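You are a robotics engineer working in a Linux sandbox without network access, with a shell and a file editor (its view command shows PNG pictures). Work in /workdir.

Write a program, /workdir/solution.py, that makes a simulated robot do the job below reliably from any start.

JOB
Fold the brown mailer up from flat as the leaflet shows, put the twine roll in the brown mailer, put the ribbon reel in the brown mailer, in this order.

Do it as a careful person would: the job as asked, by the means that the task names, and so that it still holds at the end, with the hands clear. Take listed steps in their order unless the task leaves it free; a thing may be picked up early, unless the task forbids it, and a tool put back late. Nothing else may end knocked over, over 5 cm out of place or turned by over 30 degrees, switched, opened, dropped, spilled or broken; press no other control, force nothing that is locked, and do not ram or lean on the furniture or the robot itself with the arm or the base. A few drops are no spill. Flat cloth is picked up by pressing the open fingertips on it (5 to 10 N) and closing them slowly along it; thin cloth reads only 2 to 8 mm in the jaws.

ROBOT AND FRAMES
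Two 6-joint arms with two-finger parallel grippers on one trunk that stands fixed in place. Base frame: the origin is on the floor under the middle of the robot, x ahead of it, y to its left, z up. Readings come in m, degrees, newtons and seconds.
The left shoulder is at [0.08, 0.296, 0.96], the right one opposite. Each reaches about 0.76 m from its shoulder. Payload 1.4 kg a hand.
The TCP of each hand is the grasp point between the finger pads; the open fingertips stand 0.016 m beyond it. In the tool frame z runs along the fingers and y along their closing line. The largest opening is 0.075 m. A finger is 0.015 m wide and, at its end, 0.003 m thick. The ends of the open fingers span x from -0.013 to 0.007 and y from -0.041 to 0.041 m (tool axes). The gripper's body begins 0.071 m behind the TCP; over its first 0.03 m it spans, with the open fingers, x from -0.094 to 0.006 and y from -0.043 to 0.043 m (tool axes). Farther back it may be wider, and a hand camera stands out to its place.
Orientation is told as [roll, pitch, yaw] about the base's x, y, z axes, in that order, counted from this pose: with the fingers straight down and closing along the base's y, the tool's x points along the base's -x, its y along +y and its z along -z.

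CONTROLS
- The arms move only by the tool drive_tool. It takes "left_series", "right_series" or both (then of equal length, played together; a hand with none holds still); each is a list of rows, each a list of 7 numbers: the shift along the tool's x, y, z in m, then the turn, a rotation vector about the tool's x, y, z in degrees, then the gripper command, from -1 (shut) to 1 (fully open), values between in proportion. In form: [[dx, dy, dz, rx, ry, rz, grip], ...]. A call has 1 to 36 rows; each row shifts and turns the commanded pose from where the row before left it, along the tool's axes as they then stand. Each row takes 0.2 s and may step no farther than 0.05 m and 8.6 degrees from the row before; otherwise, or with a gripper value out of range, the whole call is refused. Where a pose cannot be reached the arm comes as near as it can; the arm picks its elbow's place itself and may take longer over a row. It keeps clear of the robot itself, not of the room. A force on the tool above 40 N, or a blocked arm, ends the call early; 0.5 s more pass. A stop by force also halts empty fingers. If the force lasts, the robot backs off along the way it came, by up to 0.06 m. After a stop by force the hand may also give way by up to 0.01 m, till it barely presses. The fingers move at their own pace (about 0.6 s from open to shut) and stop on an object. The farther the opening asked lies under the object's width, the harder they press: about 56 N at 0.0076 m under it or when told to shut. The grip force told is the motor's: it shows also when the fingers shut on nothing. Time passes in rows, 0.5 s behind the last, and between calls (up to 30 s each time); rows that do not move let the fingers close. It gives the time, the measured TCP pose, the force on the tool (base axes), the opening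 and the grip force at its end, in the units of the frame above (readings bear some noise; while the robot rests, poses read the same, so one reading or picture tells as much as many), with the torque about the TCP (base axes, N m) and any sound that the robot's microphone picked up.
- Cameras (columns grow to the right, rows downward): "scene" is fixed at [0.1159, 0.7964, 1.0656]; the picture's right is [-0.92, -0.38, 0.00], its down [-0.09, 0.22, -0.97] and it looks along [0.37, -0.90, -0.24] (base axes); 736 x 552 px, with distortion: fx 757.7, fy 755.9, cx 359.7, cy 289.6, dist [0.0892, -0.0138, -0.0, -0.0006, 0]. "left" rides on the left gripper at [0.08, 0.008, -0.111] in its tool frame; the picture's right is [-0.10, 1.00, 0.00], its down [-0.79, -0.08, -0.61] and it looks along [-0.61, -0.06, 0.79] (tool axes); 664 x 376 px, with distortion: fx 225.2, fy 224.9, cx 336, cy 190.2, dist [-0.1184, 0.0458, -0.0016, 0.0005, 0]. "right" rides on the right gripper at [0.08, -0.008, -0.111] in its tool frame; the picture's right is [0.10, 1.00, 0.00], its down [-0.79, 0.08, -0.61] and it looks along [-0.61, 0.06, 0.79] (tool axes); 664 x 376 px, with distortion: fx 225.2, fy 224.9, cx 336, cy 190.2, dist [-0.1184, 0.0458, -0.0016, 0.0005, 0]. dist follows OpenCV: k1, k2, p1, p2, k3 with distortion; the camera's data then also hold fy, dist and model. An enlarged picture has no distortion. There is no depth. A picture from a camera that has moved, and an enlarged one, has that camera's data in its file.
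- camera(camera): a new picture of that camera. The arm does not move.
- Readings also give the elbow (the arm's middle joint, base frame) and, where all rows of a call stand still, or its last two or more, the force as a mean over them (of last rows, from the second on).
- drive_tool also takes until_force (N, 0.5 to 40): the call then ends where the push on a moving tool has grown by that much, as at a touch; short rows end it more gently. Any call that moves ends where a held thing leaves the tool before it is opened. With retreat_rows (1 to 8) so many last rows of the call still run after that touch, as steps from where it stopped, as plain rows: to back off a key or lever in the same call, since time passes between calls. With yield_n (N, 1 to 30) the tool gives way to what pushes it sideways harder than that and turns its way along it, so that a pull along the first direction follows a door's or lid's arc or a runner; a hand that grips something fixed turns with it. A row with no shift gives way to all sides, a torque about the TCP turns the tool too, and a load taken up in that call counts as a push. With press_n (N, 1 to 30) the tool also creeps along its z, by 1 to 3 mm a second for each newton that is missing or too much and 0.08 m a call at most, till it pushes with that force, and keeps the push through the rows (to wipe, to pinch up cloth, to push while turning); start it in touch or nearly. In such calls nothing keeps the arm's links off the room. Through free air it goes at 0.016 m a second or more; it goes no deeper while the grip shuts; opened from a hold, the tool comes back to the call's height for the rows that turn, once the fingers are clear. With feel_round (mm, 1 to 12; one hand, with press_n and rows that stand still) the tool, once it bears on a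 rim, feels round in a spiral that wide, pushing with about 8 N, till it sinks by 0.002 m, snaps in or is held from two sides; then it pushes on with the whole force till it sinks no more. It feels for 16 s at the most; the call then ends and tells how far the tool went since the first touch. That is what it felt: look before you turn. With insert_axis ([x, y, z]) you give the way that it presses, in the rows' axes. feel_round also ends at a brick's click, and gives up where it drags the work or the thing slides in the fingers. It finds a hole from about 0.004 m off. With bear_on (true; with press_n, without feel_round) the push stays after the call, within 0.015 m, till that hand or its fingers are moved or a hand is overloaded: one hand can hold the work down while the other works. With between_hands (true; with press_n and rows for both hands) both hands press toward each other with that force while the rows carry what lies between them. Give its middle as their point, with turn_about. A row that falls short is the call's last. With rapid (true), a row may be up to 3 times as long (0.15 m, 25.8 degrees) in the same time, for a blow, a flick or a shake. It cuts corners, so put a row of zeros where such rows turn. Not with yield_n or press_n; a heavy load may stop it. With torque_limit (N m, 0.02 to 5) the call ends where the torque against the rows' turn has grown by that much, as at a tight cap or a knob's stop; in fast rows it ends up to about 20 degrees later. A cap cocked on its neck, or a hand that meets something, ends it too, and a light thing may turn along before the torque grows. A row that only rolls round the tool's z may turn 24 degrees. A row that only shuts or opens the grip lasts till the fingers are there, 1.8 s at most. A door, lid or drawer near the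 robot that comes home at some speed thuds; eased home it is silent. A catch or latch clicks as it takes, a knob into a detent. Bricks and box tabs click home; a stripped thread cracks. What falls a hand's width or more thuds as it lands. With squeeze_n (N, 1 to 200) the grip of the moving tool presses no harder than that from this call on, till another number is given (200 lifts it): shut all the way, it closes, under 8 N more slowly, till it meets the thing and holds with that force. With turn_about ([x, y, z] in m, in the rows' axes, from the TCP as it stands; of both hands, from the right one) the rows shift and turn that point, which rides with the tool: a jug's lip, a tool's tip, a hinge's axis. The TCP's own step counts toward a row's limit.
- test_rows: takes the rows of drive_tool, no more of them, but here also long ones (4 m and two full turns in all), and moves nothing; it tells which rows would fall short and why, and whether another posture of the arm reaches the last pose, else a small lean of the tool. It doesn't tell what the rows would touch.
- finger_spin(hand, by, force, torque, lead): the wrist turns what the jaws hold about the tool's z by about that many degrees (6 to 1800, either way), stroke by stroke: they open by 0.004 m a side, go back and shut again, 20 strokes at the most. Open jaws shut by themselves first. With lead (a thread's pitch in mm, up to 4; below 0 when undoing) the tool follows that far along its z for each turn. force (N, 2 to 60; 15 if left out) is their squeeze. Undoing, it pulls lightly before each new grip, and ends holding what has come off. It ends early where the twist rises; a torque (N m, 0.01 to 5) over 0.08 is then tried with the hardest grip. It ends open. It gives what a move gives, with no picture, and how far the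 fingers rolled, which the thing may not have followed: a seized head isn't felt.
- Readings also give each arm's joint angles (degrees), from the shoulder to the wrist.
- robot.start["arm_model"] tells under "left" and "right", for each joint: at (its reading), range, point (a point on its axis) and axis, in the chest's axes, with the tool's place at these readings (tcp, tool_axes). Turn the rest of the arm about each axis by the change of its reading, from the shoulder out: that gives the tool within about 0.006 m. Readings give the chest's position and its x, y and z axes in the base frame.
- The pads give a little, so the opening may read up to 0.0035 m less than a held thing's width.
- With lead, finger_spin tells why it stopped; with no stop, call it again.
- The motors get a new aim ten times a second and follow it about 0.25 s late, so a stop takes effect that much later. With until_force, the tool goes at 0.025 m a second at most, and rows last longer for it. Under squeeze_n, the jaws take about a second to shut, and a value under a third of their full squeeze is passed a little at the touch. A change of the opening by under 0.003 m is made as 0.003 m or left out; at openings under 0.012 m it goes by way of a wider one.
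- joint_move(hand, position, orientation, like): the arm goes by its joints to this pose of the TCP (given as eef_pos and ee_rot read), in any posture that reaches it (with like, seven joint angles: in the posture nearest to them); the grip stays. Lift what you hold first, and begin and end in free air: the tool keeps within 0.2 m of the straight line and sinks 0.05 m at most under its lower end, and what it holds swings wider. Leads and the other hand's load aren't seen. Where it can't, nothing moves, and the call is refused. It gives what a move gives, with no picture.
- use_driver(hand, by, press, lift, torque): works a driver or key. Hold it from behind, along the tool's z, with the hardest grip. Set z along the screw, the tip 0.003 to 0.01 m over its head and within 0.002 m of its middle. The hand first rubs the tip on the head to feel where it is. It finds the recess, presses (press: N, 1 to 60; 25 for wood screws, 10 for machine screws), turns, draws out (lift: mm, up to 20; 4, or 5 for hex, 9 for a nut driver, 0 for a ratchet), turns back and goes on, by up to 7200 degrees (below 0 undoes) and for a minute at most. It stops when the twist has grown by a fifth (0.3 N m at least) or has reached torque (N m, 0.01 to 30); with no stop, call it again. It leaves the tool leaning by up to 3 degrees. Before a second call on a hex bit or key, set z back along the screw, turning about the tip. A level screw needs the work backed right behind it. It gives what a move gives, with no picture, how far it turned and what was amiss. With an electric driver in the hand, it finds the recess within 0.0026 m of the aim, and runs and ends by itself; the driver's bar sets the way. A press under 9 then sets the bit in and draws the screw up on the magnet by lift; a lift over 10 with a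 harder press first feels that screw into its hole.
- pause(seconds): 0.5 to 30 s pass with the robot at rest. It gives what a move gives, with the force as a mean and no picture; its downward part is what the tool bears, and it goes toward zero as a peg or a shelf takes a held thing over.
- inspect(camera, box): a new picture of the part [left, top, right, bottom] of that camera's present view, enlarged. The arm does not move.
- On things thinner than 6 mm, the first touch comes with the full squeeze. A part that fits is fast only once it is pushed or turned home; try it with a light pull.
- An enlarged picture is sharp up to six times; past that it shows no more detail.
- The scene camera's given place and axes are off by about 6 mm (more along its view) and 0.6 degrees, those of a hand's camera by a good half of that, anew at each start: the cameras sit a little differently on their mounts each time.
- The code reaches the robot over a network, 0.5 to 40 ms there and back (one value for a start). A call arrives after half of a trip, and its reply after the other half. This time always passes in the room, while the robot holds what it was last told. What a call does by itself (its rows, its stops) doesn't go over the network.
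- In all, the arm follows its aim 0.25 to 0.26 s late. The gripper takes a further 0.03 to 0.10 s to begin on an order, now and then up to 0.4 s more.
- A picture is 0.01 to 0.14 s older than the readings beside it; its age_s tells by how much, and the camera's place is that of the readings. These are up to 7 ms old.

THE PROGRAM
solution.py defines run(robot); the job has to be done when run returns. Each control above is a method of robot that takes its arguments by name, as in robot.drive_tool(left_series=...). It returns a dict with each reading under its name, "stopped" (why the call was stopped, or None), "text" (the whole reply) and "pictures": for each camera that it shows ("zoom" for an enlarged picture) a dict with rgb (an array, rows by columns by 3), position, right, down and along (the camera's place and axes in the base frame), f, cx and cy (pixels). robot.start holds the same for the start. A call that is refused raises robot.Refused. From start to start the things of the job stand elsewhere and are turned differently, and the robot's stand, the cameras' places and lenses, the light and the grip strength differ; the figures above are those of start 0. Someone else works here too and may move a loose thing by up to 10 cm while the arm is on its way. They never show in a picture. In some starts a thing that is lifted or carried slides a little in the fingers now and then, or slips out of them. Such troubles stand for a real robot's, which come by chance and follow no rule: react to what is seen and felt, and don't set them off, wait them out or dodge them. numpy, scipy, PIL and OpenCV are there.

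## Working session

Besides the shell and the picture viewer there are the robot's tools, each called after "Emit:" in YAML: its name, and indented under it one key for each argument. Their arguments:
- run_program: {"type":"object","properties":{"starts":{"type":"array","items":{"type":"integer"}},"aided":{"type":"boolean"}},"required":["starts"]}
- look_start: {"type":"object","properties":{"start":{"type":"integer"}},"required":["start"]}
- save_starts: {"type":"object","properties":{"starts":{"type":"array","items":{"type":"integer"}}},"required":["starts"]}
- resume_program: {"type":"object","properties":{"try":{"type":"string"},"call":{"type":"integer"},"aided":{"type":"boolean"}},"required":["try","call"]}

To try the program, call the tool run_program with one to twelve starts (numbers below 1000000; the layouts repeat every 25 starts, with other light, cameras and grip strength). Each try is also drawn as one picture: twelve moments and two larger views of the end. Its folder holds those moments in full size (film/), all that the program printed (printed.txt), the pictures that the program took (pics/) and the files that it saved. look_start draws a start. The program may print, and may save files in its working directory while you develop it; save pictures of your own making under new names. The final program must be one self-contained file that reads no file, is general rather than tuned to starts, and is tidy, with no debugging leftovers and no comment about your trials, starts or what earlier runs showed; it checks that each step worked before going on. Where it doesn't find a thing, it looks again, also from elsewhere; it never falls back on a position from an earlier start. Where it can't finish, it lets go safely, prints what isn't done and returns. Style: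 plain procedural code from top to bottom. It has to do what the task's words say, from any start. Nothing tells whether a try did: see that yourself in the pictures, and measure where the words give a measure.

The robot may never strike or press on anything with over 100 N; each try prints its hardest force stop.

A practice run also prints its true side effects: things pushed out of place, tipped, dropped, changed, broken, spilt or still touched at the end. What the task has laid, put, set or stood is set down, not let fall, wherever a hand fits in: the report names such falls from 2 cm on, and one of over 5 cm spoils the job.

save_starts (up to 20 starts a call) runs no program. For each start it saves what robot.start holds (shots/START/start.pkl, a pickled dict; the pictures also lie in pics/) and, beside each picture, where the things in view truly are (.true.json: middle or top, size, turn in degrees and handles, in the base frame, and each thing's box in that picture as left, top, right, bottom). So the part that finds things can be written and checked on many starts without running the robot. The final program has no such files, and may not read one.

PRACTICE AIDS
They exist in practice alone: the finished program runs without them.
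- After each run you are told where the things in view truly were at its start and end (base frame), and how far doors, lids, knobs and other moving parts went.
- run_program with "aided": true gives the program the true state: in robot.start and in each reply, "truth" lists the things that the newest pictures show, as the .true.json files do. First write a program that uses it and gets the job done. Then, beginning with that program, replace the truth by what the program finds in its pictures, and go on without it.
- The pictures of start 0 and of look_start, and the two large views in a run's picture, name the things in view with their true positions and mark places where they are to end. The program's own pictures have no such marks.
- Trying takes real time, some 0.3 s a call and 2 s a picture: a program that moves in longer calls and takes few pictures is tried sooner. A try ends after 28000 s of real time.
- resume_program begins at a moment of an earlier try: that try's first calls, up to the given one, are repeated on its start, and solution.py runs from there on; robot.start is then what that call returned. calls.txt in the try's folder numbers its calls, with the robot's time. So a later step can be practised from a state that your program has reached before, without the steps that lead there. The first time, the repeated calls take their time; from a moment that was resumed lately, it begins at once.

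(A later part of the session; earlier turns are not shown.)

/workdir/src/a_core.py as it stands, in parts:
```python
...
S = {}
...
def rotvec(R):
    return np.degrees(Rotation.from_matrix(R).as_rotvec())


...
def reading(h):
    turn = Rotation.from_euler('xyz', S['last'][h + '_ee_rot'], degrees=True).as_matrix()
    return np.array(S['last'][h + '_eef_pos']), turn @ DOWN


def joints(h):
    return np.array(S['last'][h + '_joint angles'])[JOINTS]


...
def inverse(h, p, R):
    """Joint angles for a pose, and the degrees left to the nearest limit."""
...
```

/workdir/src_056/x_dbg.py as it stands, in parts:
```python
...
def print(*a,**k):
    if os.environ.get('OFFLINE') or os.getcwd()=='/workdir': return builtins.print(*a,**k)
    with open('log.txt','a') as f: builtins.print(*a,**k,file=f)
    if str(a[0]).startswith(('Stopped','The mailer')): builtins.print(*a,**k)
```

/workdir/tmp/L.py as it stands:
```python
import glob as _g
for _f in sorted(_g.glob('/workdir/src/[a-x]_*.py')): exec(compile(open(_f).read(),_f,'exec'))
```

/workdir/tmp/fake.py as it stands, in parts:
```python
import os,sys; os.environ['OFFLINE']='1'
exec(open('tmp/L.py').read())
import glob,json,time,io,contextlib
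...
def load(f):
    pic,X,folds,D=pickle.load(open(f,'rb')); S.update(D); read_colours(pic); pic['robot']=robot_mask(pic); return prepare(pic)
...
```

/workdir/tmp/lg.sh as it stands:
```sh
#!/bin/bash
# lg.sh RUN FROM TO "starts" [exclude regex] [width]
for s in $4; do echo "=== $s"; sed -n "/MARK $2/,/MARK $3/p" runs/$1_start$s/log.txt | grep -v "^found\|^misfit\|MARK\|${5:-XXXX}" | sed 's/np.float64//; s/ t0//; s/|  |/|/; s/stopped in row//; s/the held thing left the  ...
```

```bash
cd /workdir; cp -r src src_057; grep -h "^inside" runs/057_start*/log.txt | awk '{printf "%s:%s/%s  ", $2,$4,$5}'; echo; tmp/lg.sh 057 clamped right "21 3" "(-62\|(-50\|(-44\|(-36" 110 | cut -c1-110 | head -150
```

```text
twine:236/9226  ribbon:792/9503  twine:146/9763  ribbon:1085/10706  twine:42/8865  twine:29/8286  twine:98/8971  ribbon:1048/10264  twine:0/11292  twine:0/10581  twine:0/11356  twine:0/11036  twine:0/10235  twine:9/11010  twine:155/10178  ribbon:956/9559  twine:266/10111  ribbon:561/9696  twine:135/9921  ribbon:825/9166  twine:0/9112  twine:0/8573  twine:0/9230  twine:206/9503  ribbon:832/8720  
=== 21
 SEE27 right [428, -19] -89 d[2,-1,-1] y0.5 239 1.0 F85/81 tuck20 B89 lid-4 ri16 li16
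 (-101, (4.435187031146181)) w36 [-101. 7.] | M[-2,1,0] y-1 
 (-96, 24) w36 [-96. 26.] | ro6 rt3 ri20 | 
 (-76, 32) w30 [-78. 31.] | ro10 rt5 ri26 | 
 deep w24.6 d-3.2 x4.0 | ro25 rt3 ri18 | 
 deep w14.0 d-0.5 x4.0 | ro28 | 
 deep w14.0 d1.0 x6.0 | 
 clamped w2.8 d4.8 | ro33 rt7 ri0 | M[-2,1,-1] y-1 r:[-9,-40,29] f[1,-3,5]
 roll 22 48 w3.1 | ro30 rt10 ri3 | r:[-8,-44,26] f[-2,4,-1]
 roll 10 45 w4.5 | ro17 rt25 ri5 | r:[-8,-49,15] f[1,0,5]
 roll 6 32 w5.9 | ro6 rt51 | r:[-9,-51,7] f[1,0,3]
 roll 5 18 w3.1 | ro-0 rt61 ri13 | r:[-9,-55,4] f[1,0,4]
 roll 4 4 w3.1 | rt73 | r:[-10,-54,4] f[-1,-1,6]
 roll 3 -8 w3.1 | rt82 ri16 | r:[-10,-53,5] f[-1,-3,6]
 roll 3 -16 w3.4 | rt87 ri20 | r:[-10,-52,5] f[-5,-5,9]
 lifted w2.8 | ro34 rt60 ri6 | M[-3,1,0] y-1 t1 r:[-8,-41,37] f[2,-2,-3]
top | rt49 ri14 | M[-3,1,0] y-1 r:[-16,-49,102] f[5,1,-2]
 SEE28 right [430, -19] -89 d[3,1,-1] y0.1 209 0.99 F84/81 tuck18 B88 lid-2 ri14 li16 ro14 rt49
 (-22, 37) w75 [-23. 39.] | ro56 | 
 (-2, 39) w75 [-1. 41.] | rbe89 ro89 | 
 (-2, 38) w52 [-1. 40.] | 
 (-2, 37) w45 [-0. 36.] | ro90 rt67 ri19 | M[-3,-1,0] y-0 
 (-2, 36) w34 [-0. 36.] | rt80 ri36 | 
 (-2, 34) w27 [ 0. 38.] | rfe94 ri58 | M[-3,-1,-1] y-0 
 (-2, 25) w26 [-1. 28.] | rt78 ri74 | 
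 shut 12 w14.8 | rfe92 rt74 ri95 | r:[-9,7,25] f[0,0,4]
 shut 25 w8.7 | rfe90 rt69 ri111 | r:[-8,4,25] f[0,0,4]
 shut 45 w8.7 | r:[-8,4,25] f[0,0,4]
 down 9 w9.2 | r:[-9,4,14] f[0,0,10]
 down 15 w9.2 | r:[-14,3,6] f[3,2,8]
 down 20 w9.2 | r:[-18,3,2] f[3,1,13]
 again | ro89 rt66 ri99 | M[-3,-1,0] y-0 r:[-9,8,25] f[1,1,-1]
 shut 12 w8.7 | rt70 ri111 | r:[-9,4,23] f[1,1,2]
 shut 25 w8.7 | r:[-9,4,23] f[1,1,2]
 shut 45 w8.7 | r:[-9,4,23] f[1,1,2]
 down 9 w8.7 | M[-3,-1,-1] y-0 r:[-12,5,21] f[-2,-1,15]
 down 15 w8.7 | r:[-12,4,20] f[-1,-1,20]
 down 20 w8.7 | r:[-15,2,17] f[-2,-2,24]
 again | rt66 ri99 | M[-3,-1,0] y-0 r:[-7,8,25] f[0,0,-2]
 shut 12 w9.0 | rt69 ri111 | r:[-8,4,24] f[-2,0,3]
 shut 25 w9.0 | r:[-8,4,24] f[-2,0,3]
 shut 45 w9.0 | r:[-8,4,24] f[-2,0,3]
 down 9 w9.0 | M[-3,-1,-1] y-0 r:[-8,4,15] f[0,-2,11]
 down 15 w9.0 | r:[-13,4,6] f[3,2,10]
 down 20 w9.0 | r:[-15,3,3] f[1,1,14]
closed 0 | rfe87 ro52 rt50 ri66 | M[-3,-1,0] y-0 
 SEE29 right [430, -19] -89 d[2,0,-1] y0.2 191 0.96 F84/81 tuck18 B87 lid-0 ri67 li16 ro52 rt48
 SEE30 right [429, -18] -89 d[1,0,-1] y0.1 181 0.98 F83 tuck18 B88 lid-1 ri67 li16 ro52 rt49
 (-22, 37) w75 [-16. 44.] | lfe96 ro70 | 
 (-2, 39) w75 [-2. 39.] | rfe90 ro90 | 
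 (-2, 38) w54 [-1. 38.] | M[-1,-1,0] y-1 t1 
 (-2, 37) w44 [-2. 34.] | ro88 | M[-2,-1,0] y-1 
 (-2, 36) w34 [-2. 34.] | ro86 rt57 ri73 | 
 (-2, 34) w26 [-1. 35.] | ro90 rt65 ri83 | 
 (-2, 25) w26 [-2. 22.] | rt69 ri89 | 
 shut 12 w8.7 | ri111 | r:[-13,3,18] f[0,1,2]
 shut 25 w8.7 | r:[-13,3,18] f[0,1,2]
 shut 45 w8.7 | r:[-13,3,18] f[0,1,2]
 down 9 w8.7 | M[-2,-1,-1] y-1 r:[-14,3,15] f[-2,-1,14]
 down 15 w8.7 | r:[-15,2,14] f[-3,-2,19]
 down 20 w8.7 | r:[-17,0,13] f[-2,-1,24]
 again | rt67 ri97 | M[-2,-1,0] y-1 r:[-7,7,25] f[0,1,-2]
 shut 12 w9.0 | rt69 ri111 | r:[-8,4,23] f[-2,0,3]
 shut 25 w9.0 | r:[-8,4,23] f[-2,0,3]
 shut 45 w9.0 | r:[-8,4,23] f[-2,0,3]
 down 9 w9.2 | rt70 | M[-2,-1,-1] y-1 r:[-8,3,14] f[0,0,10]
 down 15 w9.2 | ri109 | r:[-14,3,4] f[6,2,7]
 down 20 w9.2 | r:[-15,2,2] f[4,1,14]
 again | rt66 ri98 | M[-2,-1,0] y-1 r:[-7,8,24] f[0,1,0]
 shut 12 w8.7 | rt69 ri111 | r:[-8,3,23] f[-1,0,2]
 shut 25 w8.7 | r:[-8,3,23] f[-1,0,2]
 shut 45 w8.7 | r:[-8,3,23] f[-1,0,2]
 down 9 w8.7 | M[-2,-1,-1] y-1 r:[-10,3,21] f[-1,-2,15]
 down 15 w8.7 | r:[-10,3,19] f[-3,-1,21]
 down 20 w8.7 | r:[-14,0,15] f[-2,0,25]
closed 0 | rfe87 ro52 rt50 ri66 | M[-2,-1,0] y-1 
 SEE31 right [429, -17] -89 d[2,1,-1] y0.7 197 0.99 F84 tuck18 B88 lid-1 ri66 li16 ro52 rt47
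unpin | B74 tuck16 lfe95 lbe84 | M[-3,0,-1] y0 
Stopped, because the tab of the right wall is not in its slot. Not done: fold the mailer, put the twine roll i
=== 3
 SEE31 right [469, -22] -90 d[2,-1,-1] y0.3 229 1.0 F85/66 tuck20 B84 lid-3 ri14 li14
 (-101, (4.808207654690787)) w36 [-102. 7.] | M[-2,1,0] y-0 
 (-96, 24) w36 [-98. 23.] | ro6 rt3 ri17 | M[-2,0,0] y-0 
 (-76, 32) w30 [-79. 30.] | ro9 rt7 ri24 | M[-4,0,0] y-1 
 deep w24.5 d-0.4 x4.0 | B84 lbe90 ro14 | M[-19,0,0] y-4 
 deep w14.7 d2.1 x4.0 | ri22 | M[-20,-1,0] y-5 
 deep w14.7 d2.2 x3.9 | 
 clamped w2.7 d3.3 | M[-21,-2,0] y-5 r:[-10,-45,23] f[-1,-1,0]
 roll 22 48 w2.5 | ro6 ri28 | M[-18,-3,0] y-5 r:[-12,-51,14] f[-1,0,0]
 roll 10 45 w2.5 | ro-0 rt9 ri35 | M[-15,-4,-1] y-5 r:[-13,-54,7] f[-2,1,6]
 roll 6 32 w2.7 | rt5 ri50 | M[-15,-4,0] y-5 r:[-13,-52,8] f[-3,-2,6]
 roll 5 18 w3.0 | rt1 ri68 | r:[-12,-50,8] f[-1,-1,11]
 roll 4 4 w3.0 | ri82 | r:[-10,-48,9] f[-6,0,11]
 roll 3 -8 w3.0 | ri95 | M[-15,-4,-1] y-5 r:[-9,-47,9] f[-3,0,12]
 roll 3 -16 w3.0 | ri103 | M[-14,-4,0] y-4 r:[-8,-46,9] f[-4,1,11]
 lifted w2.5 | lbe89 ro23 rt4 ri71 | M[-12,-2,1] y-3 t1 r:[-3,-41,36] f[2,-1,-2]
top | rt1 ri59 | M[-12,-3,-1] y-3 r:[-16,-50,99] f[3,2,-2]
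 SEE32 right [466, -28] -93 d[18,1,-1] y0.1 179 0.7 F83/66 tuck26 B92/84 lid-10 ri19/59 li14 ro11/8 rt53/1
 (-22, 37) w75 [-23. 38.] | lbe91 ro35 | M[-27,1,0] y-1 
 (-2, 39) w75 [-9. 39.] | lbe97 ro38 | M[-40,-2,0] y-5 t1 
 (-2, 38) w61 [-8. 40.] | M[-40,-2,0] y-6 t1 
 (-2, 37) w46 [-11. 34.] | ro32 | M[-41,-2,0] y-6 t1 
 (-2, 36) w34 [-7. 32.] | lbe100 ro30 | M[-44,-5,0] y-8 t1 
 (-2, 34) w26 [-6. 32.] | ri65 | M[-45,-5,0] y-8 t1 
 (-2, 25) w26 [-10. 23.] | ro21 rt3 ri73 | M[-45,-5,0] y-9 t1 
 shut 12 w5.7 | ro12 rt13 ri70 | M[-44,-6,0] y-8 r:[-13,-12,16] f[0,-1,3]
 shut 25 w5.7 | r:[-13,-12,16] f[0,-1,3]
 shut 45 w5.7 | r:[-13,-12,16] f[0,-1,3]
 down 9 w6.0 | ro0 rt8 ri88 | M[-42,-9,0] y-9 r:[-20,-15,3] f[0,-1,9]
 down 15 w6.0 | r:[-21,-15,2] f[-1,-1,14]
 down 20 w6.0 | rt6 ri89 | r:[-23,-16,1] f[1,-1,19]
 again | ro15 ri73 | M[-41,-9,0] y-9 r:[-13,-9,20] f[0,-2,-1]
 shut 12 w5.0 | ro12 ri76 | M[-42,-10,0] y-10 r:[-15,-15,16] f[-2,-3,2]
 shut 25 w5.0 | r:[-15,-15,16] f[-2,-3,2]
 shut 45 w5.0 | r:[-15,-15,16] f[-2,-3,2]
 down 9 w4.3 | ro-0 rt7 ri86 | M[-41,-10,0] y-9 r:[-16,-18,3] f[-1,-2,9]
 down 15 w4.3 | r:[-17,-18,2] f[0,-1,13]
 down 20 w4.3 | rt5 ri89 | r:[-19,-19,1] f[1,-2,17]
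 again | ro15 ri73 | M[-41,-10,-1] y-9 r:[-11,-10,19] f[-1,-3,-2]
 shut 12 w4.7 | ro11 rt9 | M[-42,-11,0] y-10 r:[-15,-16,16] f[-1,-3,2]
 shut 25 w4.7 | r:[-15,-16,16] f[-1,-3,2]
 shut 45 w4.7 | r:[-15,-16,16] f[-1,-3,2]
 down 9 w4.7 | ro-0 ri86 | r:[-16,-17,3] f[-2,-3,8]
 down 15 w4.7 | rt6 ri88 | r:[-17,-18,2] f[1,-1,14]
 down 20 w4.7 | r:[-19,-19,1] f[1,-2,18]
closed 0 | lbe102 rw-2 ro11 rt2 ri59 | M[-42,-15,0] y-13 
 SEE33 right [460, -29] -93 d[43,10,0] y13.5 52 0.27 F82/66 tuck15 B88/84 lid-7/-2 ri65/59 li14 ro50 rt45/2
 SEE34 scene [438, -24] -101 d[40,-6,0] y4.7 184 0.88 F82/66 tuck14 B86 lid-6/-2 ri95/59 li14 ro90 rt85/2
 SEE35 right [440, -25] -105 d[40,-2,-1] y1.0 137 0.61 F83/66 tuck18 B86 lid-6/-2 ri65/59 li14 ro51 rt45/2
 SEE36 right [440, -24] -105 d[38,-1,-1] y0.8 153 0.7 F83/66 tuck18 B86/84 lid-6/-2 ri65/59 li14 ro51/11 rt45/
 (-22, 37) w75 [-17. 46.] | lbe107 ro20 rt4 ri70 | M[-41,-6,1] y-6 t1 
 (-2, 39) w75 [-2. 43.] | lbe114 ro26 rt7 ri84 | M[-54,-17,0] y-13 
 (-2, 38) w59 [-3. 37.] | ro21 ri90 | M[-55,-17,-1] y-13 
 (-2, 37) w44 [-7. 30.] | ro14 ri83 | M[-56,-17,0] y-14 
 (-2, 36) w36 [-6. 33.] | ro16 ri79 | 
 (-2, 34) w27 [-4. 34.] | ro18 ri84 | M[-56,-17,-1] y-13 
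 (-2, 25) w27 [-5. 24.] | rw-4 ro8 ri94 | 
 shut 12 w7.0 | rw-8 ro1 rt5 ri84 | M[-56,-16,-1] y-13 r:[-12,-9,16] f[0,0,0]
 shut 25 w7.0 | r:[-12,-9,16] f[0,0,0]
 shut 45 w7.0 | r:[-12,-9,16] f[0,0,0]
 down 9 w7.0 | ro-0 rt0 ri90 | M[-56,-16,0] y-13 r:[-13,-9,12] f[-2,-1,12]
 down 15 w6.7 | r:[-14,-10,7] f[0,-2,15]
 down 20 w7.0 | r:[-16,-11,2] f[0,-1,17]
 again | lbe112 rw-2 ro15 rt3 ri71 | M[-52,-13,0] y-10 r:[-8,-3,22] f[0,0,-2]
 shut 12 w4.0 | rw-3 ro12 ri75 | M[-51,-12,-1] y-9 r:[-6,-9,18] f[1,-1,1]
 shut 25 w4.0 | r:[-6,-9,18] f[1,-1,1]
 shut 45 w4.0 | r:[-6,-9,18] f[1,-1,1]
 down 9 w4.7 | ro-0 rt1 ri91 | M[-52,-13,0] y-10 r:[-10,-11,4] f[3,0,6]
 down 15 w5.0 | r:[-11,-12,3] f[1,0,10]
```

```bash
cd /workdir && tmp/lg.sh 057 ajar clamped "3 21" "XXXX" 120 | cut -c1-120; grep -h "^straight\|  upright" runs/057_start*/log.txt | cut -c1-100
```

```text
=== 3
hold | M[4,-1,-1] y-0 l:[-13,39,0] f[1,0,21]
 SEE28 right [457, -14] -92 d[2,0,-1] y-0.0 210 0.95 F82 tuck17 B69 lid-4 ri14 li14
 ear 128 | B70 rbe129 | M[-2,0,-1] y0 r:[28,-61,31] f[-4,-3,2]
 ear 149 short 1 | B63 rbe144 | r:[40,-54,33] f[-1,-1,1]
right back ear | rbe86 | r:[30,-164,55] f[4,1,-6]
 ear 128 | F75 rfe140 | r:[-27,-62,25] f[1,-2,2]
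 ear 141 short 2 | F73 rfe157 | r:[-35,-56,23] f[3,0,-1]
 ear 143 short -2 | rfe160 | r:[-37,-55,24] f[2,-1,-1]
right front ear | rfe96 | r:[-31,-165,53] f[4,0,-2]
unpin | 
hold | M[-2,1,-1] y0 r:[-10,-39,2] f[-4,-1,23]
 SEE29 left [459, -10] -92 d[-2,1,-1] y-0.2 213 0.92 F83/73 tuck16 B68/63 lid-7 ri14 li14
 ear 128 | B70 lbe128 | M[2,-1,-1] y0 l:[28,61,31] f[1,2,2]
 ear 149 short -2 | B62 lbe145 | l:[42,54,33] f[-3,2,1]
left back ear | lbe87 | l:[28,165,51] f[-2,-2,-5]
 ear 128 | F75 lfe141 | l:[-28,61,24] f[2,0,-1]
 ear 141 short -1 | F73 lfe158 | l:[-36,55,23] f[-2,1,1]
left front ear | lfe94 | M[2,0,-1] y0 l:[-31,164,51] f[-5,-2,1]
 upright | F87 | M[5,3,-1] y-3 l:[-62,73,39] f[-7,2,1]
straight | F82 | l:[-93,151,67] f[-3,-2,-2]
 SEE30 left [463, -12] -95 d[-3,1,-1] y-0.0 219 0.92 F86/82 tuck18 B68/62 lid-9 ri14 li13
 around | M[3,-1,-1] y0 l:[27,85,35] f[-2,1,1]
 on ear w2.0 | lbe90 | l:[29,84,33] f[0,1,1]
 swung | B82 | l:[18,84,23] f[1,0,3]
CUT 6 (left hand): the arm was blocked; the commanded pose []
CUT 8 (left hand): the arm was blocked; the commanded pose []
clamp w2.0 | F72 lbe83 | M[7,17,2] y7 t2 l:[23,84,27] f[-1,-1,1]
unpin | F66 lbe84 | M[7,7,0] y5 
=== 21
hold | M[3,1,-1] y-0 l:[-11,41,1] f[-3,2,22]
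 SEE24 right [426, -20] -89 d[2,-1,-1] y0.6 239 1.0 F83 tuck19 B67 lid-2 ri16 li16
 ear 128 | rbe132 | M[-2,1,-1] y-1 r:[28,-60,31] f[-2,-1,2]
 ear 149 short -2 | B63 rbe151 | r:[41,-51,32] f[-1,1,-2]
right back ear | rbe87 | r:[28,-162,52] f[0,1,-4]
 ear 128 | F73 rfe143 | r:[-29,-60,24] f[4,-2,3]
 ear 141 short -1 | rfe159 | r:[-35,-53,24] f[2,-1,-2]
right front ear | rfe95 | r:[-34,-164,51] f[1,0,-4]
unpin | M[-1,2,-1] y-1 
hold | r:[-12,-37,2] f[-4,-2,24]
 SEE25 left [428, -15] -89 d[-2,0,-2] y0.2 231 0.96 F84/73 tuck23 B67/62 lid-10 ri16 li17
 ear 128 | B70 lbe124 | M[2,0,-1] y-0 l:[30,63,31] f[-1,2,0]
 ear 149 short -3 | B62 lbe140 | l:[43,55,33] f[-2,1,0]
left back ear | lbe84 | l:[33,167,54] f[-1,-1,-6]
 ear 128 | lfe135 | M[2,1,-1] y-0 l:[-26,63,25] f[2,2,0]
 ear 141 short 5 | F71 lfe153 | l:[-34,58,23] f[-1,2,0]
 ear 146 short -1 | lfe158 | l:[-37,56,23] f[3,1,0]
left front ear | lfe95 | l:[-31,168,50] f[0,0,-3]
 upright | F87 | l:[-61,75,36] f[-5,3,4]
straight | F81 | l:[-91,153,67] f[-1,-1,-2]
 SEE26 left [428, -15] -89 d[-2,-1,-2] y0.1 236 0.97 F85/81 tuck25 B62 lid-4 ri16 li16
 around | l:[28,88,35] f[-2,1,-1]
 on ear w2.2 | lbe89 | l:[30,85,34] f[2,-1,0]
 swung | B85 | l:[18,85,22] f[0,-1,4]
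clamp w2.2 | B87 | l:[13,88,17] f[-2,0,17]
unpin | M[2,1,0] y-0 
  upright | F85 | M[4,5,-1] y-3 t0  l:[-60,74,35] f[-5,3,3]
straight | F82 |   l:[-93,151,69] f[0,-1,-2]
  upright | F87 |   l:[-66,74,35] f[-9,3,6]
straight | F81 |   l:[-93,150,66] f[-5,-2,0]
  upright | F84 | M[4,3,-1] y-2 t0  l:[-62,75,37] f[-6,2,2]
straight | F82 |   l:[-94,152,67] f[-3,-3,-1]
  upright | F85 | M[3,2,-1] y-1 t0  l:[-64,74,36] f[-3,3,2]
straight | F82 |   l:[-91,150,66] f[-1,-2,-2]
  upright | F87 | M[7,7,-1] y-5 t0  l:[-57,72,41] f[-5,2,2]
straight | F81 |   l:[-91,150,70] f[-3,-2,-1]
  upright | F87 |   l:[-65,72,38] f[-7,3,4]
straight | F82 |   l:[-90,149,68] f[4,-2,-2]
  upright | F87 |   l:[-61,75,36] f[-5,3,4]
straight | F81 |   l:[-91,153,67] f[-1,-1,-2]
  upright | F87 | M[5,3,-1] y-3 t0  l:[-62,73,39] f[-7,2,1]
straight | F82 |   l:[-93,151,67] f[-3,-2,-2]
  upright | F83 | M[4,7,-1] y-4 t0  l:[-63,72,36] f[-6,4,2]
straight |  |   l:[-95,149,66] f[1,-3,-4]
  upright | F88 | M[4,2,-1] y-1 t0  l:[-62,73,42] f[-7,3,4]
straight | F82 |   l:[-92,151,69] f[6,1,-5]
  upright | F86 | M[4,3,-1] y-3 t0  l:[-62,73,40] f[-5,2,2]
straight | F81 |   l:[-93,150,70] f[-1,-2,-2]
  upright | F86 | M[3,4,-1] y-3 t0  l:[-59,73,36] f[-5,1,2]
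straight | F81 |   l:[-92,150,67] f[0,-3,-2]
```

```bash
cd /workdir && cat > tmp/t73.py <<'E'
exec(open('tmp/L.py').read())
for s in (0,19,21,2,4,18,3,7,8,9,11,12):
    out=[]
    for m,h in (('clamped','left'),('ears','right'),('right','right')):
        try: D,_=pickle.load(open(f'runs/057_start{s}/{m}.pkl','rb'))
        except: continue
        S.update(D); way=S['pins'][h]; q=inverse(h,*way[0][:2])[0]
        out.append(f"{m} {np.round(q-joints(h)).astype(int).tolist()} {np.linalg.norm(way[0][0]-reading(h)[0])*1000:.0f} r{np.linalg.norm(rotvec(way[0][1].T@reading(h)[1])):.0f}".replace(', ',','))
    print(s,*out,sep=' | ')
E
python3 tmp/t73.py; grep -h "CUT" runs/057_start*/log.txt | cut -c1-120; grep -l "CUT" runs/057_start*/log.txt
```

```text
0 | clamped [0,6,4,12,-3,0] 122 r21 | ears [1,7,4,11,1,-1] 132 r23 | right [0,6,3,7,-3,0] 93 r16
19 | clamped [0,6,4,10,-2,-1] 117 r21 | ears [0,7,4,12,0,-1] 129 r23 | right [0,6,3,6,-4,0] 85 r15
21 | clamped [0,5,3,11,-4,1] 106 r20 | ears [0,7,4,12,1,-2] 127 r22
2 | clamped [0,5,3,10,-5,0] 104 r19 | ears [0,7,4,12,1,-1] 124 r22 | right [0,5,3,8,-2,0] 91 r16
4 | clamped [0,6,3,12,-2,-1] 120 r21 | ears [0,7,4,13,0,-1] 134 r24 | right [-1,6,3,8,-4,0] 92 r17
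18 | clamped [0,5,4,12,-3,0] 111 r21 | ears [0,7,4,12,0,-1] 129 r23 | right [0,5,3,6,-4,1] 83 r15
3 | clamped [0,6,3,14,-2,0] 129 r24 | ears [0,7,4,13,0,-1] 132 r23
7 | clamped [0,6,3,12,-3,0] 119 r21 | ears [0,7,4,13,1,-1] 133 r23 | right [0,5,4,7,-3,0] 96 r16
8 | clamped [0,6,3,11,-3,0] 112 r20 | ears [0,6,4,12,1,-1] 131 r23 | right [0,5,4,6,-4,0] 86 r15
9 | clamped [0,6,3,11,-3,0] 110 r20 | ears [0,7,4,13,1,-2] 131 r23 | right [0,5,3,8,-3,0] 92 r16
11 | clamped [0,5,3,12,-4,0] 109 r20 | ears [1,7,3,13,2,-1] 123 r23 | right [0,6,3,8,-2,0] 89 r16
12 | clamped [0,6,3,13,-2,0] 121 r22 | ears [0,7,4,12,0,-1] 134 r23 | right [0,6,4,6,-4,0] 95 r17
CUT stopped in row 5 (right hand): the arm was blocked; the commanded pose []
CUT stopped in row 5 (left hand): the held thing left the tool; the comman []
CUT stopped in row 27 (right hand): the arm was blocked (hand on something []
CUT None ['n: row 8 (row 8: joint 4 at its end (1 is at the shoulder); short by 0.02 m and 0.0 degrees)']
CUT None ['an: row 8 (row 8: joint 4 at its end (1 is at the shoulder); short by 0.008 m and 0.0 degrees)']
CUT stopped in row 1 (right hand): the force on the tool passed its limit  []
CUT stopped in row 5 (left hand): the held thing left the tool; the comman []
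CUT stopped in row 5 (left hand): the arm was blocked (hand on something o []
CUT stopped in row 15 (left hand): the arm was blocked (hand on something  []
CUT stopped in row 21 (left hand): the arm was blocked (hand on something  ["n: row 20 (row 20: the arm would meet the r
CUT stopped in row 4 (right hand): the arm was blocked (hand on something  []
CUT stopped in row 6 (left hand): the arm was blocked; the commanded pose  []
CUT stopped in row 8 (left hand): the arm was blocked; the commanded pose  []
CUT stopped in row 1 (left hand): the force on the tool passed its limit a []
CUT stopped in row 5 (left hand): the held thing left the tool; the comman []
CUT None ['n: row 9 (row 9: joint 4 at its end (1 is at the shoulder); short by 0.006 m and 0.0 degrees)']
runs/057_start0/log.txt
runs/057_start12/log.txt
runs/057_start19/log.txt
runs/057_start2/log.txt
runs/057_start21/log.txt
runs/057_start3/log.txt
runs/057_start7/log.txt
runs/057_start8/log.txt
```

```bash
cd /workdir && for s in 0 12 19 2 21 7 8; do echo "== $s"; grep -n -B2 -A2 "CUT\|REFUSED\|!! reach" runs/057_start$s/log.txt | sed 's/np.float64//; s/ t0//; s/|  |/|/; s/  */ /g' | cut -c1-135; done
```

```text
== 0
169- down 9 w13.7 | rt73 ri98 | r:[3,10,26] f[-3,-1,14]
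170- down 15 w13.7 | r:[0,10,21] f[1,0,15]
171:CUT stopped in row 5 (right hand): the arm was blocked; the commanded pose []
172- down 20 w9.8 | lbe94 rt70 ri110 | M[-6,-3,0] y-4 r:[-1,10,4] f[0,1,0]
173- again | ri106 | M[-7,-5,0] y-5 r:[-15,6,20] f[2,0,-4]
--
229- down 15 w19.6 | l:[9,10,20] f[2,0,18]
230- down 20 w20.7 | l:[12,11,13] f[0,1,18]
231:CUT stopped in row 5 (left hand): the held thing left the tool; the comman []
232- again | lt71 li102 | M[3,0,0] y-0 t1 l:[6,5,24] f[-1,0,0]
233- shut 12 w8.7 | li109 | M[3,0,0] y-0 l:[7,6,23] f[0,-1,1]
== 12
19- pressed | l:[-3,8,2] f[-1,2,12]
20- | r:[-4,-11,4] f[-2,-2,14]
21:CUT stopped in row 27 (right hand): the arm was blocked (hand on something []
22- slid | M[-117,-37,0] y-44 l:[0,14,7] f[2,0,0]
23- | r:[13,1,8] f[1,1,-1]
== 19
245- SEE35 left [434, 19] -101 d[-2,1,-1] y-0.3 246 0.98 F83/90 tuck17 B90 lid-1 ri95/86 li95/84 ro92 rt86/93 lo90 lt85/95
246-sight twine roll 0.28 [544. 503.5] true[447, 49, 22] tilt0
247:CUT None ['n: row 8 (row 8: joint 4 at its end (1 is at the shoulder); short by 0.02 m and 0.0 degrees)']
248:CUT None ['an: row 8 (row 8: joint 4 at its end (1 is at the shoulder); short by 0.008 m and 0.0 degrees)']
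249-found twine roll [0.36 0.45 0.38 0.3 0.37 0.4 0.34 0.38] [522.52 438.85] true[447, 49, 22] tilt0
250-Stopped, because the twine roll is not found. Not done: put the twine roll in the mailer, put the ribbon reel in the mailer.
== 2
46- SEE9 right [387, -90] -6 d[-2,-1,0] y-0.4 181 0.99 F13
47- press | M[2,1,-1] y0 r:[-28,14,-1] f[2,3,21]
48:CUT stopped in row 1 (right hand): the force on the tool passed its limit []
49- top 67.2 53.2 | F49 | r:[-28,13,-3] f[-4,-5,23]
50-cracked 67.2 | F20 | M[2,3,0] y-1 
--
241- down 15 w20.7 | l:[8,8,16] f[0,0,15]
242- down 20 w22.1 | l:[11,8,9] f[0,0,17]
243:CUT stopped in row 5 (left hand): the held thing left the tool; the comman []
244- again | lt88 li76 rt87 ri93 | M[2,2,1] y-1 t1 l:[6,11,22] f[0,-1,0]
245- shut 12 w18.5 | lt85 li80 | M[2,1,1] y-1 t1 l:[6,8,21] f[-1,1,0]
== 21
12-slide 8 [(array([ 57., -61.]), array([ 0.57, -0.28, -0.77])), (array([-57., 91.]), array([ 0., 0., -1.]))]
13- SEE1 right [524, -149] 113 d[-1,2,-2] y0.2 192 0.99 
14:CUT stopped in row 5 (left hand): the arm was blocked (hand on something o []
15- pressed | l:[8,-7,12] f[2,-1,-1]
16- | r:[-1,0,3] f[2,0,-1]
17:CUT stopped in row 15 (left hand): the arm was blocked (hand on something []
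18:CUT stopped in row 21 (left hand): the arm was blocked (hand on something ["n: row 20 (row 20: the arm would meet the robot's body; 
19- slid | M[74,15,0] y26 l:[91,0,11] f[1,-1,-1]
20- | r:[-5,-35,5] f[2,1,0]
== 7
17- slid | M[-28,-4,-1] y-71 l:[10,-3,1] f[-6,4,9]
18- | r:[-2,-2,2] f[5,-3,10]
19: !! reach left [28. 72. 22. 73. 91. 28.] [0.53 0.03 0.84]
20- lifted | M[2,11,0] y13 
21- SEE2 right [461, -33] -169 d[1,0,-1] y0.2 217 0.94 
--
61- SEE11 left [459, -23] -174 d[-1,-1,-1] y0.1 192 1.0 
62- press | M[1,2,0] y-0 l:[47,5,-4] f[0,2,24]
63:CUT stopped in row 1 (left hand): the force on the tool passed its limit a []
64- top 64.3 50.0 | F33 | l:[42,5,-3] f[3,-5,22]
65-cracked 64.3 | F9 | 
--
254- down 15 w18.5 | lfe90 | l:[10,10,22] f[3,0,20]
255- down 20 w20.8 | l:[14,10,14] f[1,1,20]
256:CUT stopped in row 5 (left hand): the held thing left the tool; the comman []
257- again | lo88 lt79 li83 | M[3,1,0] y-0 l:[6,10,25] f[0,0,0]
258- shut 12 w15.1 | li91 | l:[7,7,24] f[1,-1,0]
== 8
269- SEE37 left [427, 20] -98 d[-1,1,-1] y0.3 274 0.98 F88 tuck18 B91 lid-2 ri95 li95/84 ro92 rt86/84 lo90 lt85/95
270-sight twine roll 0.41 [549.1 445.97] true[438, 52, 22] tilt0
271:CUT None ['n: row 9 (row 9: joint 4 at its end (1 is at the shoulder); short by 0.006 m and 0.0 degrees)']
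272-found twine roll [0.38 0.42 0.42 0.38 0.38 0.4 0.32 0.49] [ 711.81 -142.25] true[438, 52, 22] tilt0
273-Stopped, because the twine roll is not found. Not done: put the twine roll in the mailer, put the ribbon reel in the mailer.
```

```bash
cd /workdir && for s in 0 19 2 4 18 7 8 9 11 12; do echo "== $s"; grep "^top \|(-2, 25)\|^  shut\|^  down\|^  again\|^closed\|on top\|seat \|^clamp wall" runs/057_start$s/log.txt | sed 's/np.float64//; s/ t[0-9]//; s/M\[[^]]*\]//; s/ y-\?[0-9]*//; s/[lr][fb]e[0-9]*//g; s/[lr]w-\?[0-9]*//g; s/|//g; s/  */ /g; s/[lr]:\[[-0-9]*,\([-0-9]*\),\([-0-9]*\)\]/y\1z\2/; s/f\[[-0-9]*,[-0-9]*,\([-0-9]*\)\]/f\1/; s/heard: /!!/; s/^ //; s/^top.*\([lr]t[0-9]*\).*/TOP \1/; s/(-2, 25)/@/; s/shut /s/; s/down /d/' | awk '{k=$0; sub(/^s[0-9]+ /,"",k); if(k!=p) printf "%s; ", $0; p=k; if($1=="clamp") print ""}'; echo; done | cut -c1-1500
```

```text
== 0
TOP rt50; @ w27 [ 4. 48.] ri47 ; s12 w16.5 ro89 rt90 ri73 y10z32 f2; s25 w15.4 rt85 ri79 y11z32 f4; s45 w12.6 ro90 rt75 ri94 y11z33 f5; d9 w13.7 rt73 ri98 y10z26 f14; d15 w13.7 y10z21 f15; d20 w9.8 rt70 ri110 y10z4 f0; again ri106 y6z20 f-4; s12 w10.6 B88 ri110 y8z19 f2; s25 w10.6 y8z19 f2; d9 w10.6 rt73 ri107 y7z16 f12; d15 w10.6 rt74 ri106 y6z8 f13; d20 w10.9 rt77 ri104 y4z-1 f14; again rt73 ri106 y5z17 f-3; s12 w10.1 y8z16 f0; d9 w10.4 y6z13 f10; d15 w10.4 rt76 y5z6 f12; d20 w10.4 ri104 y4z-1 f15; closed 0 ; on top ri102 y19z56 f2; seat 8 y17z51 f9; seat 16 rt79 ri100 y16z48 f16; clamp wall w8.7 ri102 y2z15 f19; 
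TOP lt54; @ w26 [-0. 30.] li49 ; s12 w19.9 li61 y8z28 f5; s25 w19.3 lt96 li64 y9z28 f5; s45 w17.6 lt89 li73 y9z28 f6; d9 w19.0 lo89 lt92 li70 y9z23 f14; d15 w19.6 y10z20 f18; d20 w20.7 y11z13 f18; again lt71 li102 y5z24 f0; s12 w8.7 li109 y6z23 f1; s25 w8.7 y6z23 f1; d9 w8.7 y6z19 f12; d15 w8.7 y6z16 f17; d20 w8.7 y6z13 f20; again lt77 li102 y3z23 f-1; s12 w9.0 lt78 y5z20 f1; s25 w9.0 y5z20 f1; d9 w9.0 y5z16 f13; d15 w9.0 lt81 li100 y6z14 f17 !!click; closed 1 F89 rt82 ; on top lt83 li96 ri98 y21z61 f2; seat 8 lt85 li94 y18z51 f8; seat 16 lt95 li84 y17z46 f14; 
== 19
TOP rt46; @ w26 [ 0. 24.] rt86 ri71 ; s12 w14.0 rt72 ri100 y10z22 f1; s25 w9.6 rt70 ri110 y8z23 f0; s45 w9.6 y8z23 f0; d9 w9.6 y8z20 f13; d15 w9.6 y8z19 f18; d20 w9.6 rt73 ri107 y6z16 f21; again rt70 ri106 y5z24 f-3; s12 w9.6 ri110 y7z24 f2; s25 w9.6 y7z24 f2; d9 w9.6 rt72 ri108 y7z21 f12; d15 w10.0 rt81 ri100 y6z7 f10 !!click; closed 1 B88 ; on top y19z54 f6; seat 8 y17z52 f6; seat 16 rt92 ri87 y15z45 f14; clamp wall w8.8 F88 y2z15 f18; 
TOP lt50; @ w26 [-1. 28.] li50 ; s12 w20.0 li61 y8z28 f5; s25 w19.2 lt93 li66 y8z28 f4; s45 w18.0 lt88 li74 y8z28 f5; d9 w18.4 y8z24 f16; d15 w19.6 lt90 y8z20 f17; d20 w20.8 lt89 y8z12 f17; again lt71 li106 y3z25 f-3; s12 w9.2 li110 y4z23 f3; s25 w9.2 y4z23 f3; d9 w9.2 lt80 li100 y4z19 f12 !!click; closed 1 ; on top lt84 li96 y21z59 f6; seat 8 lt85 li94 y17z51 f7; seat 16 lt95 li84 y16z47 f13; 
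== 2
TOP rt54; @ w26 [ 0. 27.] ri69 ; s12 w17.1 rt81 ri85 y8z24 f3; s25 w9.8 rt69 ri110 y4z24 f4; s45 w9.8 y4z24 f4; d9 w9.5 rt80 ri100 y5z13 f10; d15 w9.5 y4z3 f10; d20 w9.5 y4z2 f14; again y3z22 f-2; s12 w9.2 y4z22 f2; d9 w9.0 y4z19 f15; d15 w9.0 y5z17 f21; d20 w9.0 y3z15 f23; again y3z24 f0; s12 w9.2 y4z22 f3; d9 w9.5 y4z13 f9 !!click; closed 1 ; on top ri99 y21z61 f3; seat 8 y18z53 f9; seat 16 rt83 ri96 y17z51 f16; clamp wall w8.7 y4z14 f18; 
TOP lt54; @ w26 [-0. 26.] li49 ; s12 w19.9 li61 y8z24 f3; s25 w19.0 lt94 li66 y9z24 f4; s45 w17.4 lt87 li75 y8z25 f4; d9 w18.5 lt90 li73 y8z23 f16; d15 w20.7 y8z16 f15; d20 w22.1 y8z9 f17; again lt88 li76 rt87 ri93 y11z22 f0; s12 w18.5 lt85 li80 y8z21 f0; s25 w9.0 lt70 li110 y5z20 f-1; s45 w9.0 y5z20 f-1; d9 w8.7 y4z18 f12; d15 w8.7 y3z17 f20; d20 w8.7 lt74 li107 y0z15 f23; again lt77 li102 y2z24 f-2; s12 w9.2 lt79 y3z22 f2; s25 w9.2 y3z22 f2; d9 w9.5 F89 lt86 li95 y3z12 f9 !!click; closed 1 ; on top y17z50 f4; seat 8 lt90 li89 y17z48 f9; seat 16 lt95 li84 y15z45 f16; 
== 4
TOP rt56; @ w25 [-0. 20.] ri75 ; s12 w13.2 rt72 ri101 y8z18 f1; s25 w8.6 rt70 ri110 y7z18 f2; s45 w8.6 y7z18 f2; d9 w8.6 y6z17 f14; d15 w8.6 y5z16 f20; d20 w8.6 rt72 y2z14 f24; again rt74 ri105 y5z21 f-1; s12 w9.1 y6z19 f2; d9 w9.4 rt78 ri102 y5z9 f9; d15 w9.4 y4z2 f14; d20 w9.4 y4z1 f19; again y5z20 f-4; s12 w9.1 y6z19 f3; d9 w9.4 y5z11 f10; d15 w9.1 y5z2 f12; d20 w9.1 rt80 ri100 y4z2 f17; closed 0 ; on top ri99 y22z56 f1; seat 8 y20z50 f9 !!click; seat 16 rt84 ri96 y19z48 f15; clamp wall w8.6 y3z12 f19; 
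TOP lt53; @ w26 [-1. 25.] li52 ; s12 w20.4 lt97 li63 y8z24 f3; s25 w19.4 lt92 li69 y9z24 f4; s45 w18.5 lt87 li76 y9z24 f4; d9 w19.2 lt89 li74 y10z21 f14; d15 w20.2 y11z17 f18; d20 w22.8 B88 y13z7 f18; again lt87 li77 y10z18 f-4; s12 w17.3 lt78 li92 rt89 y9z17 f0; s25 w8.9 lt71 li109 y5z16 f0; s45 w8.9 y5z16 f0; d9 w9.4 lt80 li100 y6z10 f9 !!click; closed 1 F89 li98 ; on top lt84 li95 ri90 y19z52 f3; seat 8 lt90 li89 y21z48 f9; seat 16 lt95 li84 y20z45 f15; 
== 18
TOP rt46; @ w26 [-0. 24.] ro88 ri72 ; s12 w18.0 rt81 ri86 y11z22 f1; s25 w9.5 ro90 rt70 ri110 y8z22 f0; s45 w9.5 y8z22 f0; d9 w9.2 y7z20 f12; d15 w9.2 y6z19 f19; d20 w9.2 y4z17 f23; again B87 ri98 y9z26 f-3; s12 w9.2 ri110 y7z25 f2; s25 w9.2 y7z25 f2; d9 w9.0 y7z24 f15; d15 w9.0 y6z23 f20; d20 w9.0 y3z20 f25; again rt68 ri97 y10z28 f-1; s12 w9.5 rt70 ri110 y7z26 f3; s25 w9.5 y7z26 f3; d9 w9.7 rt75 ri106 y7z21 f11; d15 w9.5 rt76 ri104 y6z10 f11; d20 w9.5 y4z1 f11; closed 0 ri102 ; on top rt79 ri100 y17z54 f6; seat 8 rt81 ri98 y17z52 f10 !!click; seat 16 rt95 ri86 y14z45 f16; clamp wall w8.8 F88 y2z14 f18; 
TOP lt55; @ w25 [-0. 27.] li50 ; s12 w20.0 li60 y9z27 f5; s25 w19.5 lt96 li62 y9z27 f6; s45 w18.0 lt90 li72 y8z27 f7; d9 w19.8 lt94 li68 y8z23 f18; d15 w21.0 y9z17 f18; d20 w23.0 y9z9 f18; again lo89 lt91 li72 y10z21 f-5; s12 w20.3 lt87 li77 y9z20 f0; s25 w9.0 lt71 li109 y5z19 f0; s45 w9.0 y5z19 f0; d9 w9.2 lt80 li100 y4z12 f9 !!click; closed 1 li98 ; on top lt85 li94 y19z52 f5; seat 8 lt92 li88 y18z50 f9; seat 16 lt95 li84 y18z48 f16; 
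== 7
TOP rt47; @ w27 [-1. 25.] ri72 ; s12 w16.0 ro90 rt75 ri94 y10z23 f2; s25 w9.5 rt70 ri110 y7z23 f1; s45 w9.5 y7z23 f1; d9 w9.2 y8z20 f14; d15 w9.2 y7z19 f19; d20 w9.2 rt72 ri108 y6z17 f23; again ri106 y4z22 f-2; s12 w9.2 y8z22 f1; d9 w9.2 y7z19 f13; d15 w9.2 y8z18 f18; d20 w9.2 rt74 y5z15 f22; again y4z24 f-2; s12 w9.5 y7z23 f3; d9 w9.9 rt76 ri104 y7z18 f12; d15 w9.9 rt78 ri102 y6z9 f11; d20 w9.7 y6z0 f13; closed 0 ; on top ri100 y18z54 f7; seat 8 y18z52 f8; seat 16 rt81 ri98 y16z48 f17 !!click; clamp wall w8.6 F88 y3z14 f17; 
TOP lt54; @ w25 [-1. 30.] li49 ; s12 w18.9 li62 y8z28 f5; s25 w18.1 lt94 li67 y8z28 f4; s45 w17.4 lo90 lt90 li71 y8z28 f5; d9 w18.3 lt93 li68 y9z25 f16; d15 w18.5 y10z22 f20; d20 w20.8 y10z14 f20; again lo88 lt79 li83 y10z25 f0; s12 w15.1 li91 y7z24 f0; s25 w8.8 lo90 lt70 li110 y4z24 f4; s45 w8.8 y4z24 f4; d9 w8.6 y5z20 f12; d15 w8.6 y5z19 f17; d20 w8.6 y4z15 f21; again lt73 li94 y6z26 f-1; s12 w8.8 lt70 li110 y5z23 f2; s25 w8.8 y5z23 f2; d9 w8.8 y4z21 f13; d15 w8.8 y5z18 f17; d20 w8.8 lt72 li109 y4z15 f21; closed 0 lt76 li103 ; on top lt84 li95 y17z52 f-2; seat 8 y18z49 f8; seat 16 lt95 li84 y17z44 f14; 
== 8
TOP rt47; @ w28 [-1. 22.] ri78 ; s12 w10.1 B87 rt71 ri109 y8z20 f0; s25 w10.1 y8z20 f0; d9 w9.5 y9z17 f12; d15 w9.5 y9z16 f18; d20 w9.5 y8z14 f22; again rt68 ri101 y10z23 f-2; s12 w9.9 rt70 ri110 y8z22 f2; s25 w9.9 y8z22 f2; d9 w9.9 rt71 y9z18 f13; d15 w9.9 ri108 y8z10 f13; d20 w9.9 rt73 y9z2 f13; again y6z21 f0; s12 w9.5 y8z20 f0; d9 w9.2 y8z18 f14; d15 w9.2 y8z17 f20; d20 w9.2 y6z14 f24; closed 0 ri106 ; on top rt78 ri102 y19z53 f8; seat 8 y20z51 f9; seat 16 rt81 ri98 y19z47 f15 !!click; clamp wall w8.8 F88 rt82 y4z12 f19; 
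TOP lt53; @ w26 [-1. 29.] li49 ; s12 w19.4 li61 y7z27 f5; s25 w18.9 lt95 li64 y7z28 f4; s45 w17.8 lo90 lt91 li70 y7z28 f5; d9 w19.4 lt95 li65 y7z24 f17; d15 w20.5 lo89 y7z20 f20; d20 w21.8 y8z15 f21; again lt93 li69 y8z23 f-4; s12 w20.0 lt90 li72 y8z23 f1; s25 w17.8 lt84 li81 y9z23 f0; s45 w8.6 lt71 li110 y4z22 f0; d9 w8.6 y3z19 f14; d15 w8.6 y3z18 f19; d20 w8.6 y2z16 f23; again y2z26 f-3; s12 w8.8 y3z25 f4; d9 w8.8 y3z23 f16; d15 w9.0 lt80 li101 y3z21 f21; d20 w9.0 lt82 li98 y1z16 f25 !!click; closed 1 F89 ; on top lt86 li94 y20z61 f0; seat 8 lt87 li92 y16z51 f8; seat 16 lt95 li84 y15z48 f14; 
== 9
TOP rt52; @ w25 [-0. 27.] ri71 ; s12 w15.3 rt77 ri92 y7z25 f4; s25 w8.8 rt69 ri111 y5z25 f3; s45 w8.8 y5z25 f3; d9 w9.2 rt72 ri108 y5z19 f11; d15 w9.2 y6z7 f11; d20 w9.2 y6z1 f13; again ri106 y2z23 f-1; s12 w9.1 y4z22 f3; d9 w9.2 rt74 y5z16 f12; d15 w9.2 ri105 y5z6 f10; d20 w9.2 rt76 y6z1 f14; again y3z23 f-1; s12 w9.0 y4z22 f2; d9 w9.0 y5z19 f14; d15 w9.0 y6z17 f19; d20 w9.0 y6z15 f24; closed 0 ; on top ri103 y18z56 f6; seat 8 y17z54 f8; seat 16 rt79 ri100 y17z49 f16; clamp wall w8.7 y5z13 f15; 
TOP lt50; @ w26 [-1. 25.] li54 ; s12 w20.7 lo89 lt96 li64 y8z24 f2; s25 w19.3 lo90 lt89 li72 y9z24 f4; s45 w8.5 lt70 li110 y5z24 f3; d9 w8.5 y4z23 f16; d15 w8.5 y4z22 f22; d20 w8.5 y0z17 f26; closed 1 F89 lt80 li99 ; on top lt84 li95 y19z52 f3; seat 8 lt87 li92 y19z50 f9; seat 16 lt95 li84 y17z47 f16; 
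== 11
TOP rt54; @ w26 [-0. 27.] ri70 ; s12 w15.0 rt77 ri92 y5z26 f4; s25 w9.0 rt69 ri111 y3z26 f9; s45 w9.0 y3z26 f9; d9 w9.2 rt73 ri108 y3z15 f10; d15 w9.2 y2z9 f10; d20 w9.2 y0z2 f12; again y1z25 f1; s12 w9.0 y3z24 f1; d9 w9.2 rt76 ri104 y2z20 f14; d15 w9.2 rt78 ri103 y2z12 f14; d20 w9.2 y2z3 f14; again y2z25 f-2; s12 w9.2 y3z24 f3; d9 w9.2 y2z20 f13; d15 w9.2 y2z12 f13; d20 w9.2 y1z4 f13; closed 0 ; on top y16z58 f6; seat 8 ri101 y15z54 f8; seat 16 rt80 ri99 y14z51 f16; clamp wall w8.8 y2z15 f18; 
TOP lt56; @ w26 [-1. 27.] li51 ; s12 w19.5 lt96 li64 y8z25 f3; s25 w17.7 lt89 li74 y8z25 f4; s45 w17.0 lo90 lt85 li79 y8z25 f4; d9 w17.7 lt87 li77 y8z23 f17; d15 w19.8 y9z16 f18; d20 w20.0 y8z12 f20; again lt85 li80 y10z21 f-4; s12 w17.7 lt82 li84 ri96 y8z21 f0; s25 w9.0 lt71 li109 y6z18 f3; s45 w9.0 y6z18 f3; d9 w9.2 lt80 li100 y4z14 f11 !!click; closed 1 li99 ; on top F89 lt85 li94 rt85 y18z52 f4; seat 8 lt93 li86 y18z49 f9; seat 16 lt95 li84 y17z46 f15; 
== 12
TOP rt47; @ w26 [-1. 25.] ri69 ; s12 w15.3 rt77 ri92 y8z22 f3; s25 w8.8 rt70 ri110 y6z22 f4; s45 w8.8 y6z22 f4; d9 w9.4 rt77 ri103 y5z20 f12; d15 w9.4 rt80 ri101 y3z9 f13; d20 w9.4 y2z1 f13; again y3z22 f-2; s12 w9.4 y5z21 f1; d9 w9.4 y4z18 f11; d15 w9.4 y3z10 f14 !!click; closed 1 ; on top y18z54 f9; seat 8 y16z50 f9; seat 16 rt82 ri97 y14z46 f16; clamp wall w8.8 y2z16 f19; 
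TOP lt55; @ w26 [ 0. 23.] li58 ; s12 w20.8 lt92 li70 y9z23 f2; s25 w18.2 lo90 lt82 li83 y9z23 f2; s45 w8.6 lt69 li111 y4z23 f5; d9 w8.6 y5z20 f14; d15 w8.6 y6z19 f21; d20 w8.6 y5z15 f24; again lo89 lt74 li96 y6z25 f-2; s12 w8.6 lt71 li110 y4z24 f1; s25 w8.6 y4z24 f1; d9 w8.6 y5z21 f13; d15 w8.6 y5z19 f18; d20 w8.6 y5z16 f24; again y2z22 f-4; s12 w9.1 y4z21 f2; d9 w8.6 y4z18 f14; d15 w8.6 y5z16 f18; d20 w8.6 y5z14 f24; closed 0 lt76 li103 ; on top F89 lt84 li95 y18z62 f3; seat 8 lt87 li92 y15z53 f10; seat 16 lt95 li84 y16z49 f14; 
```

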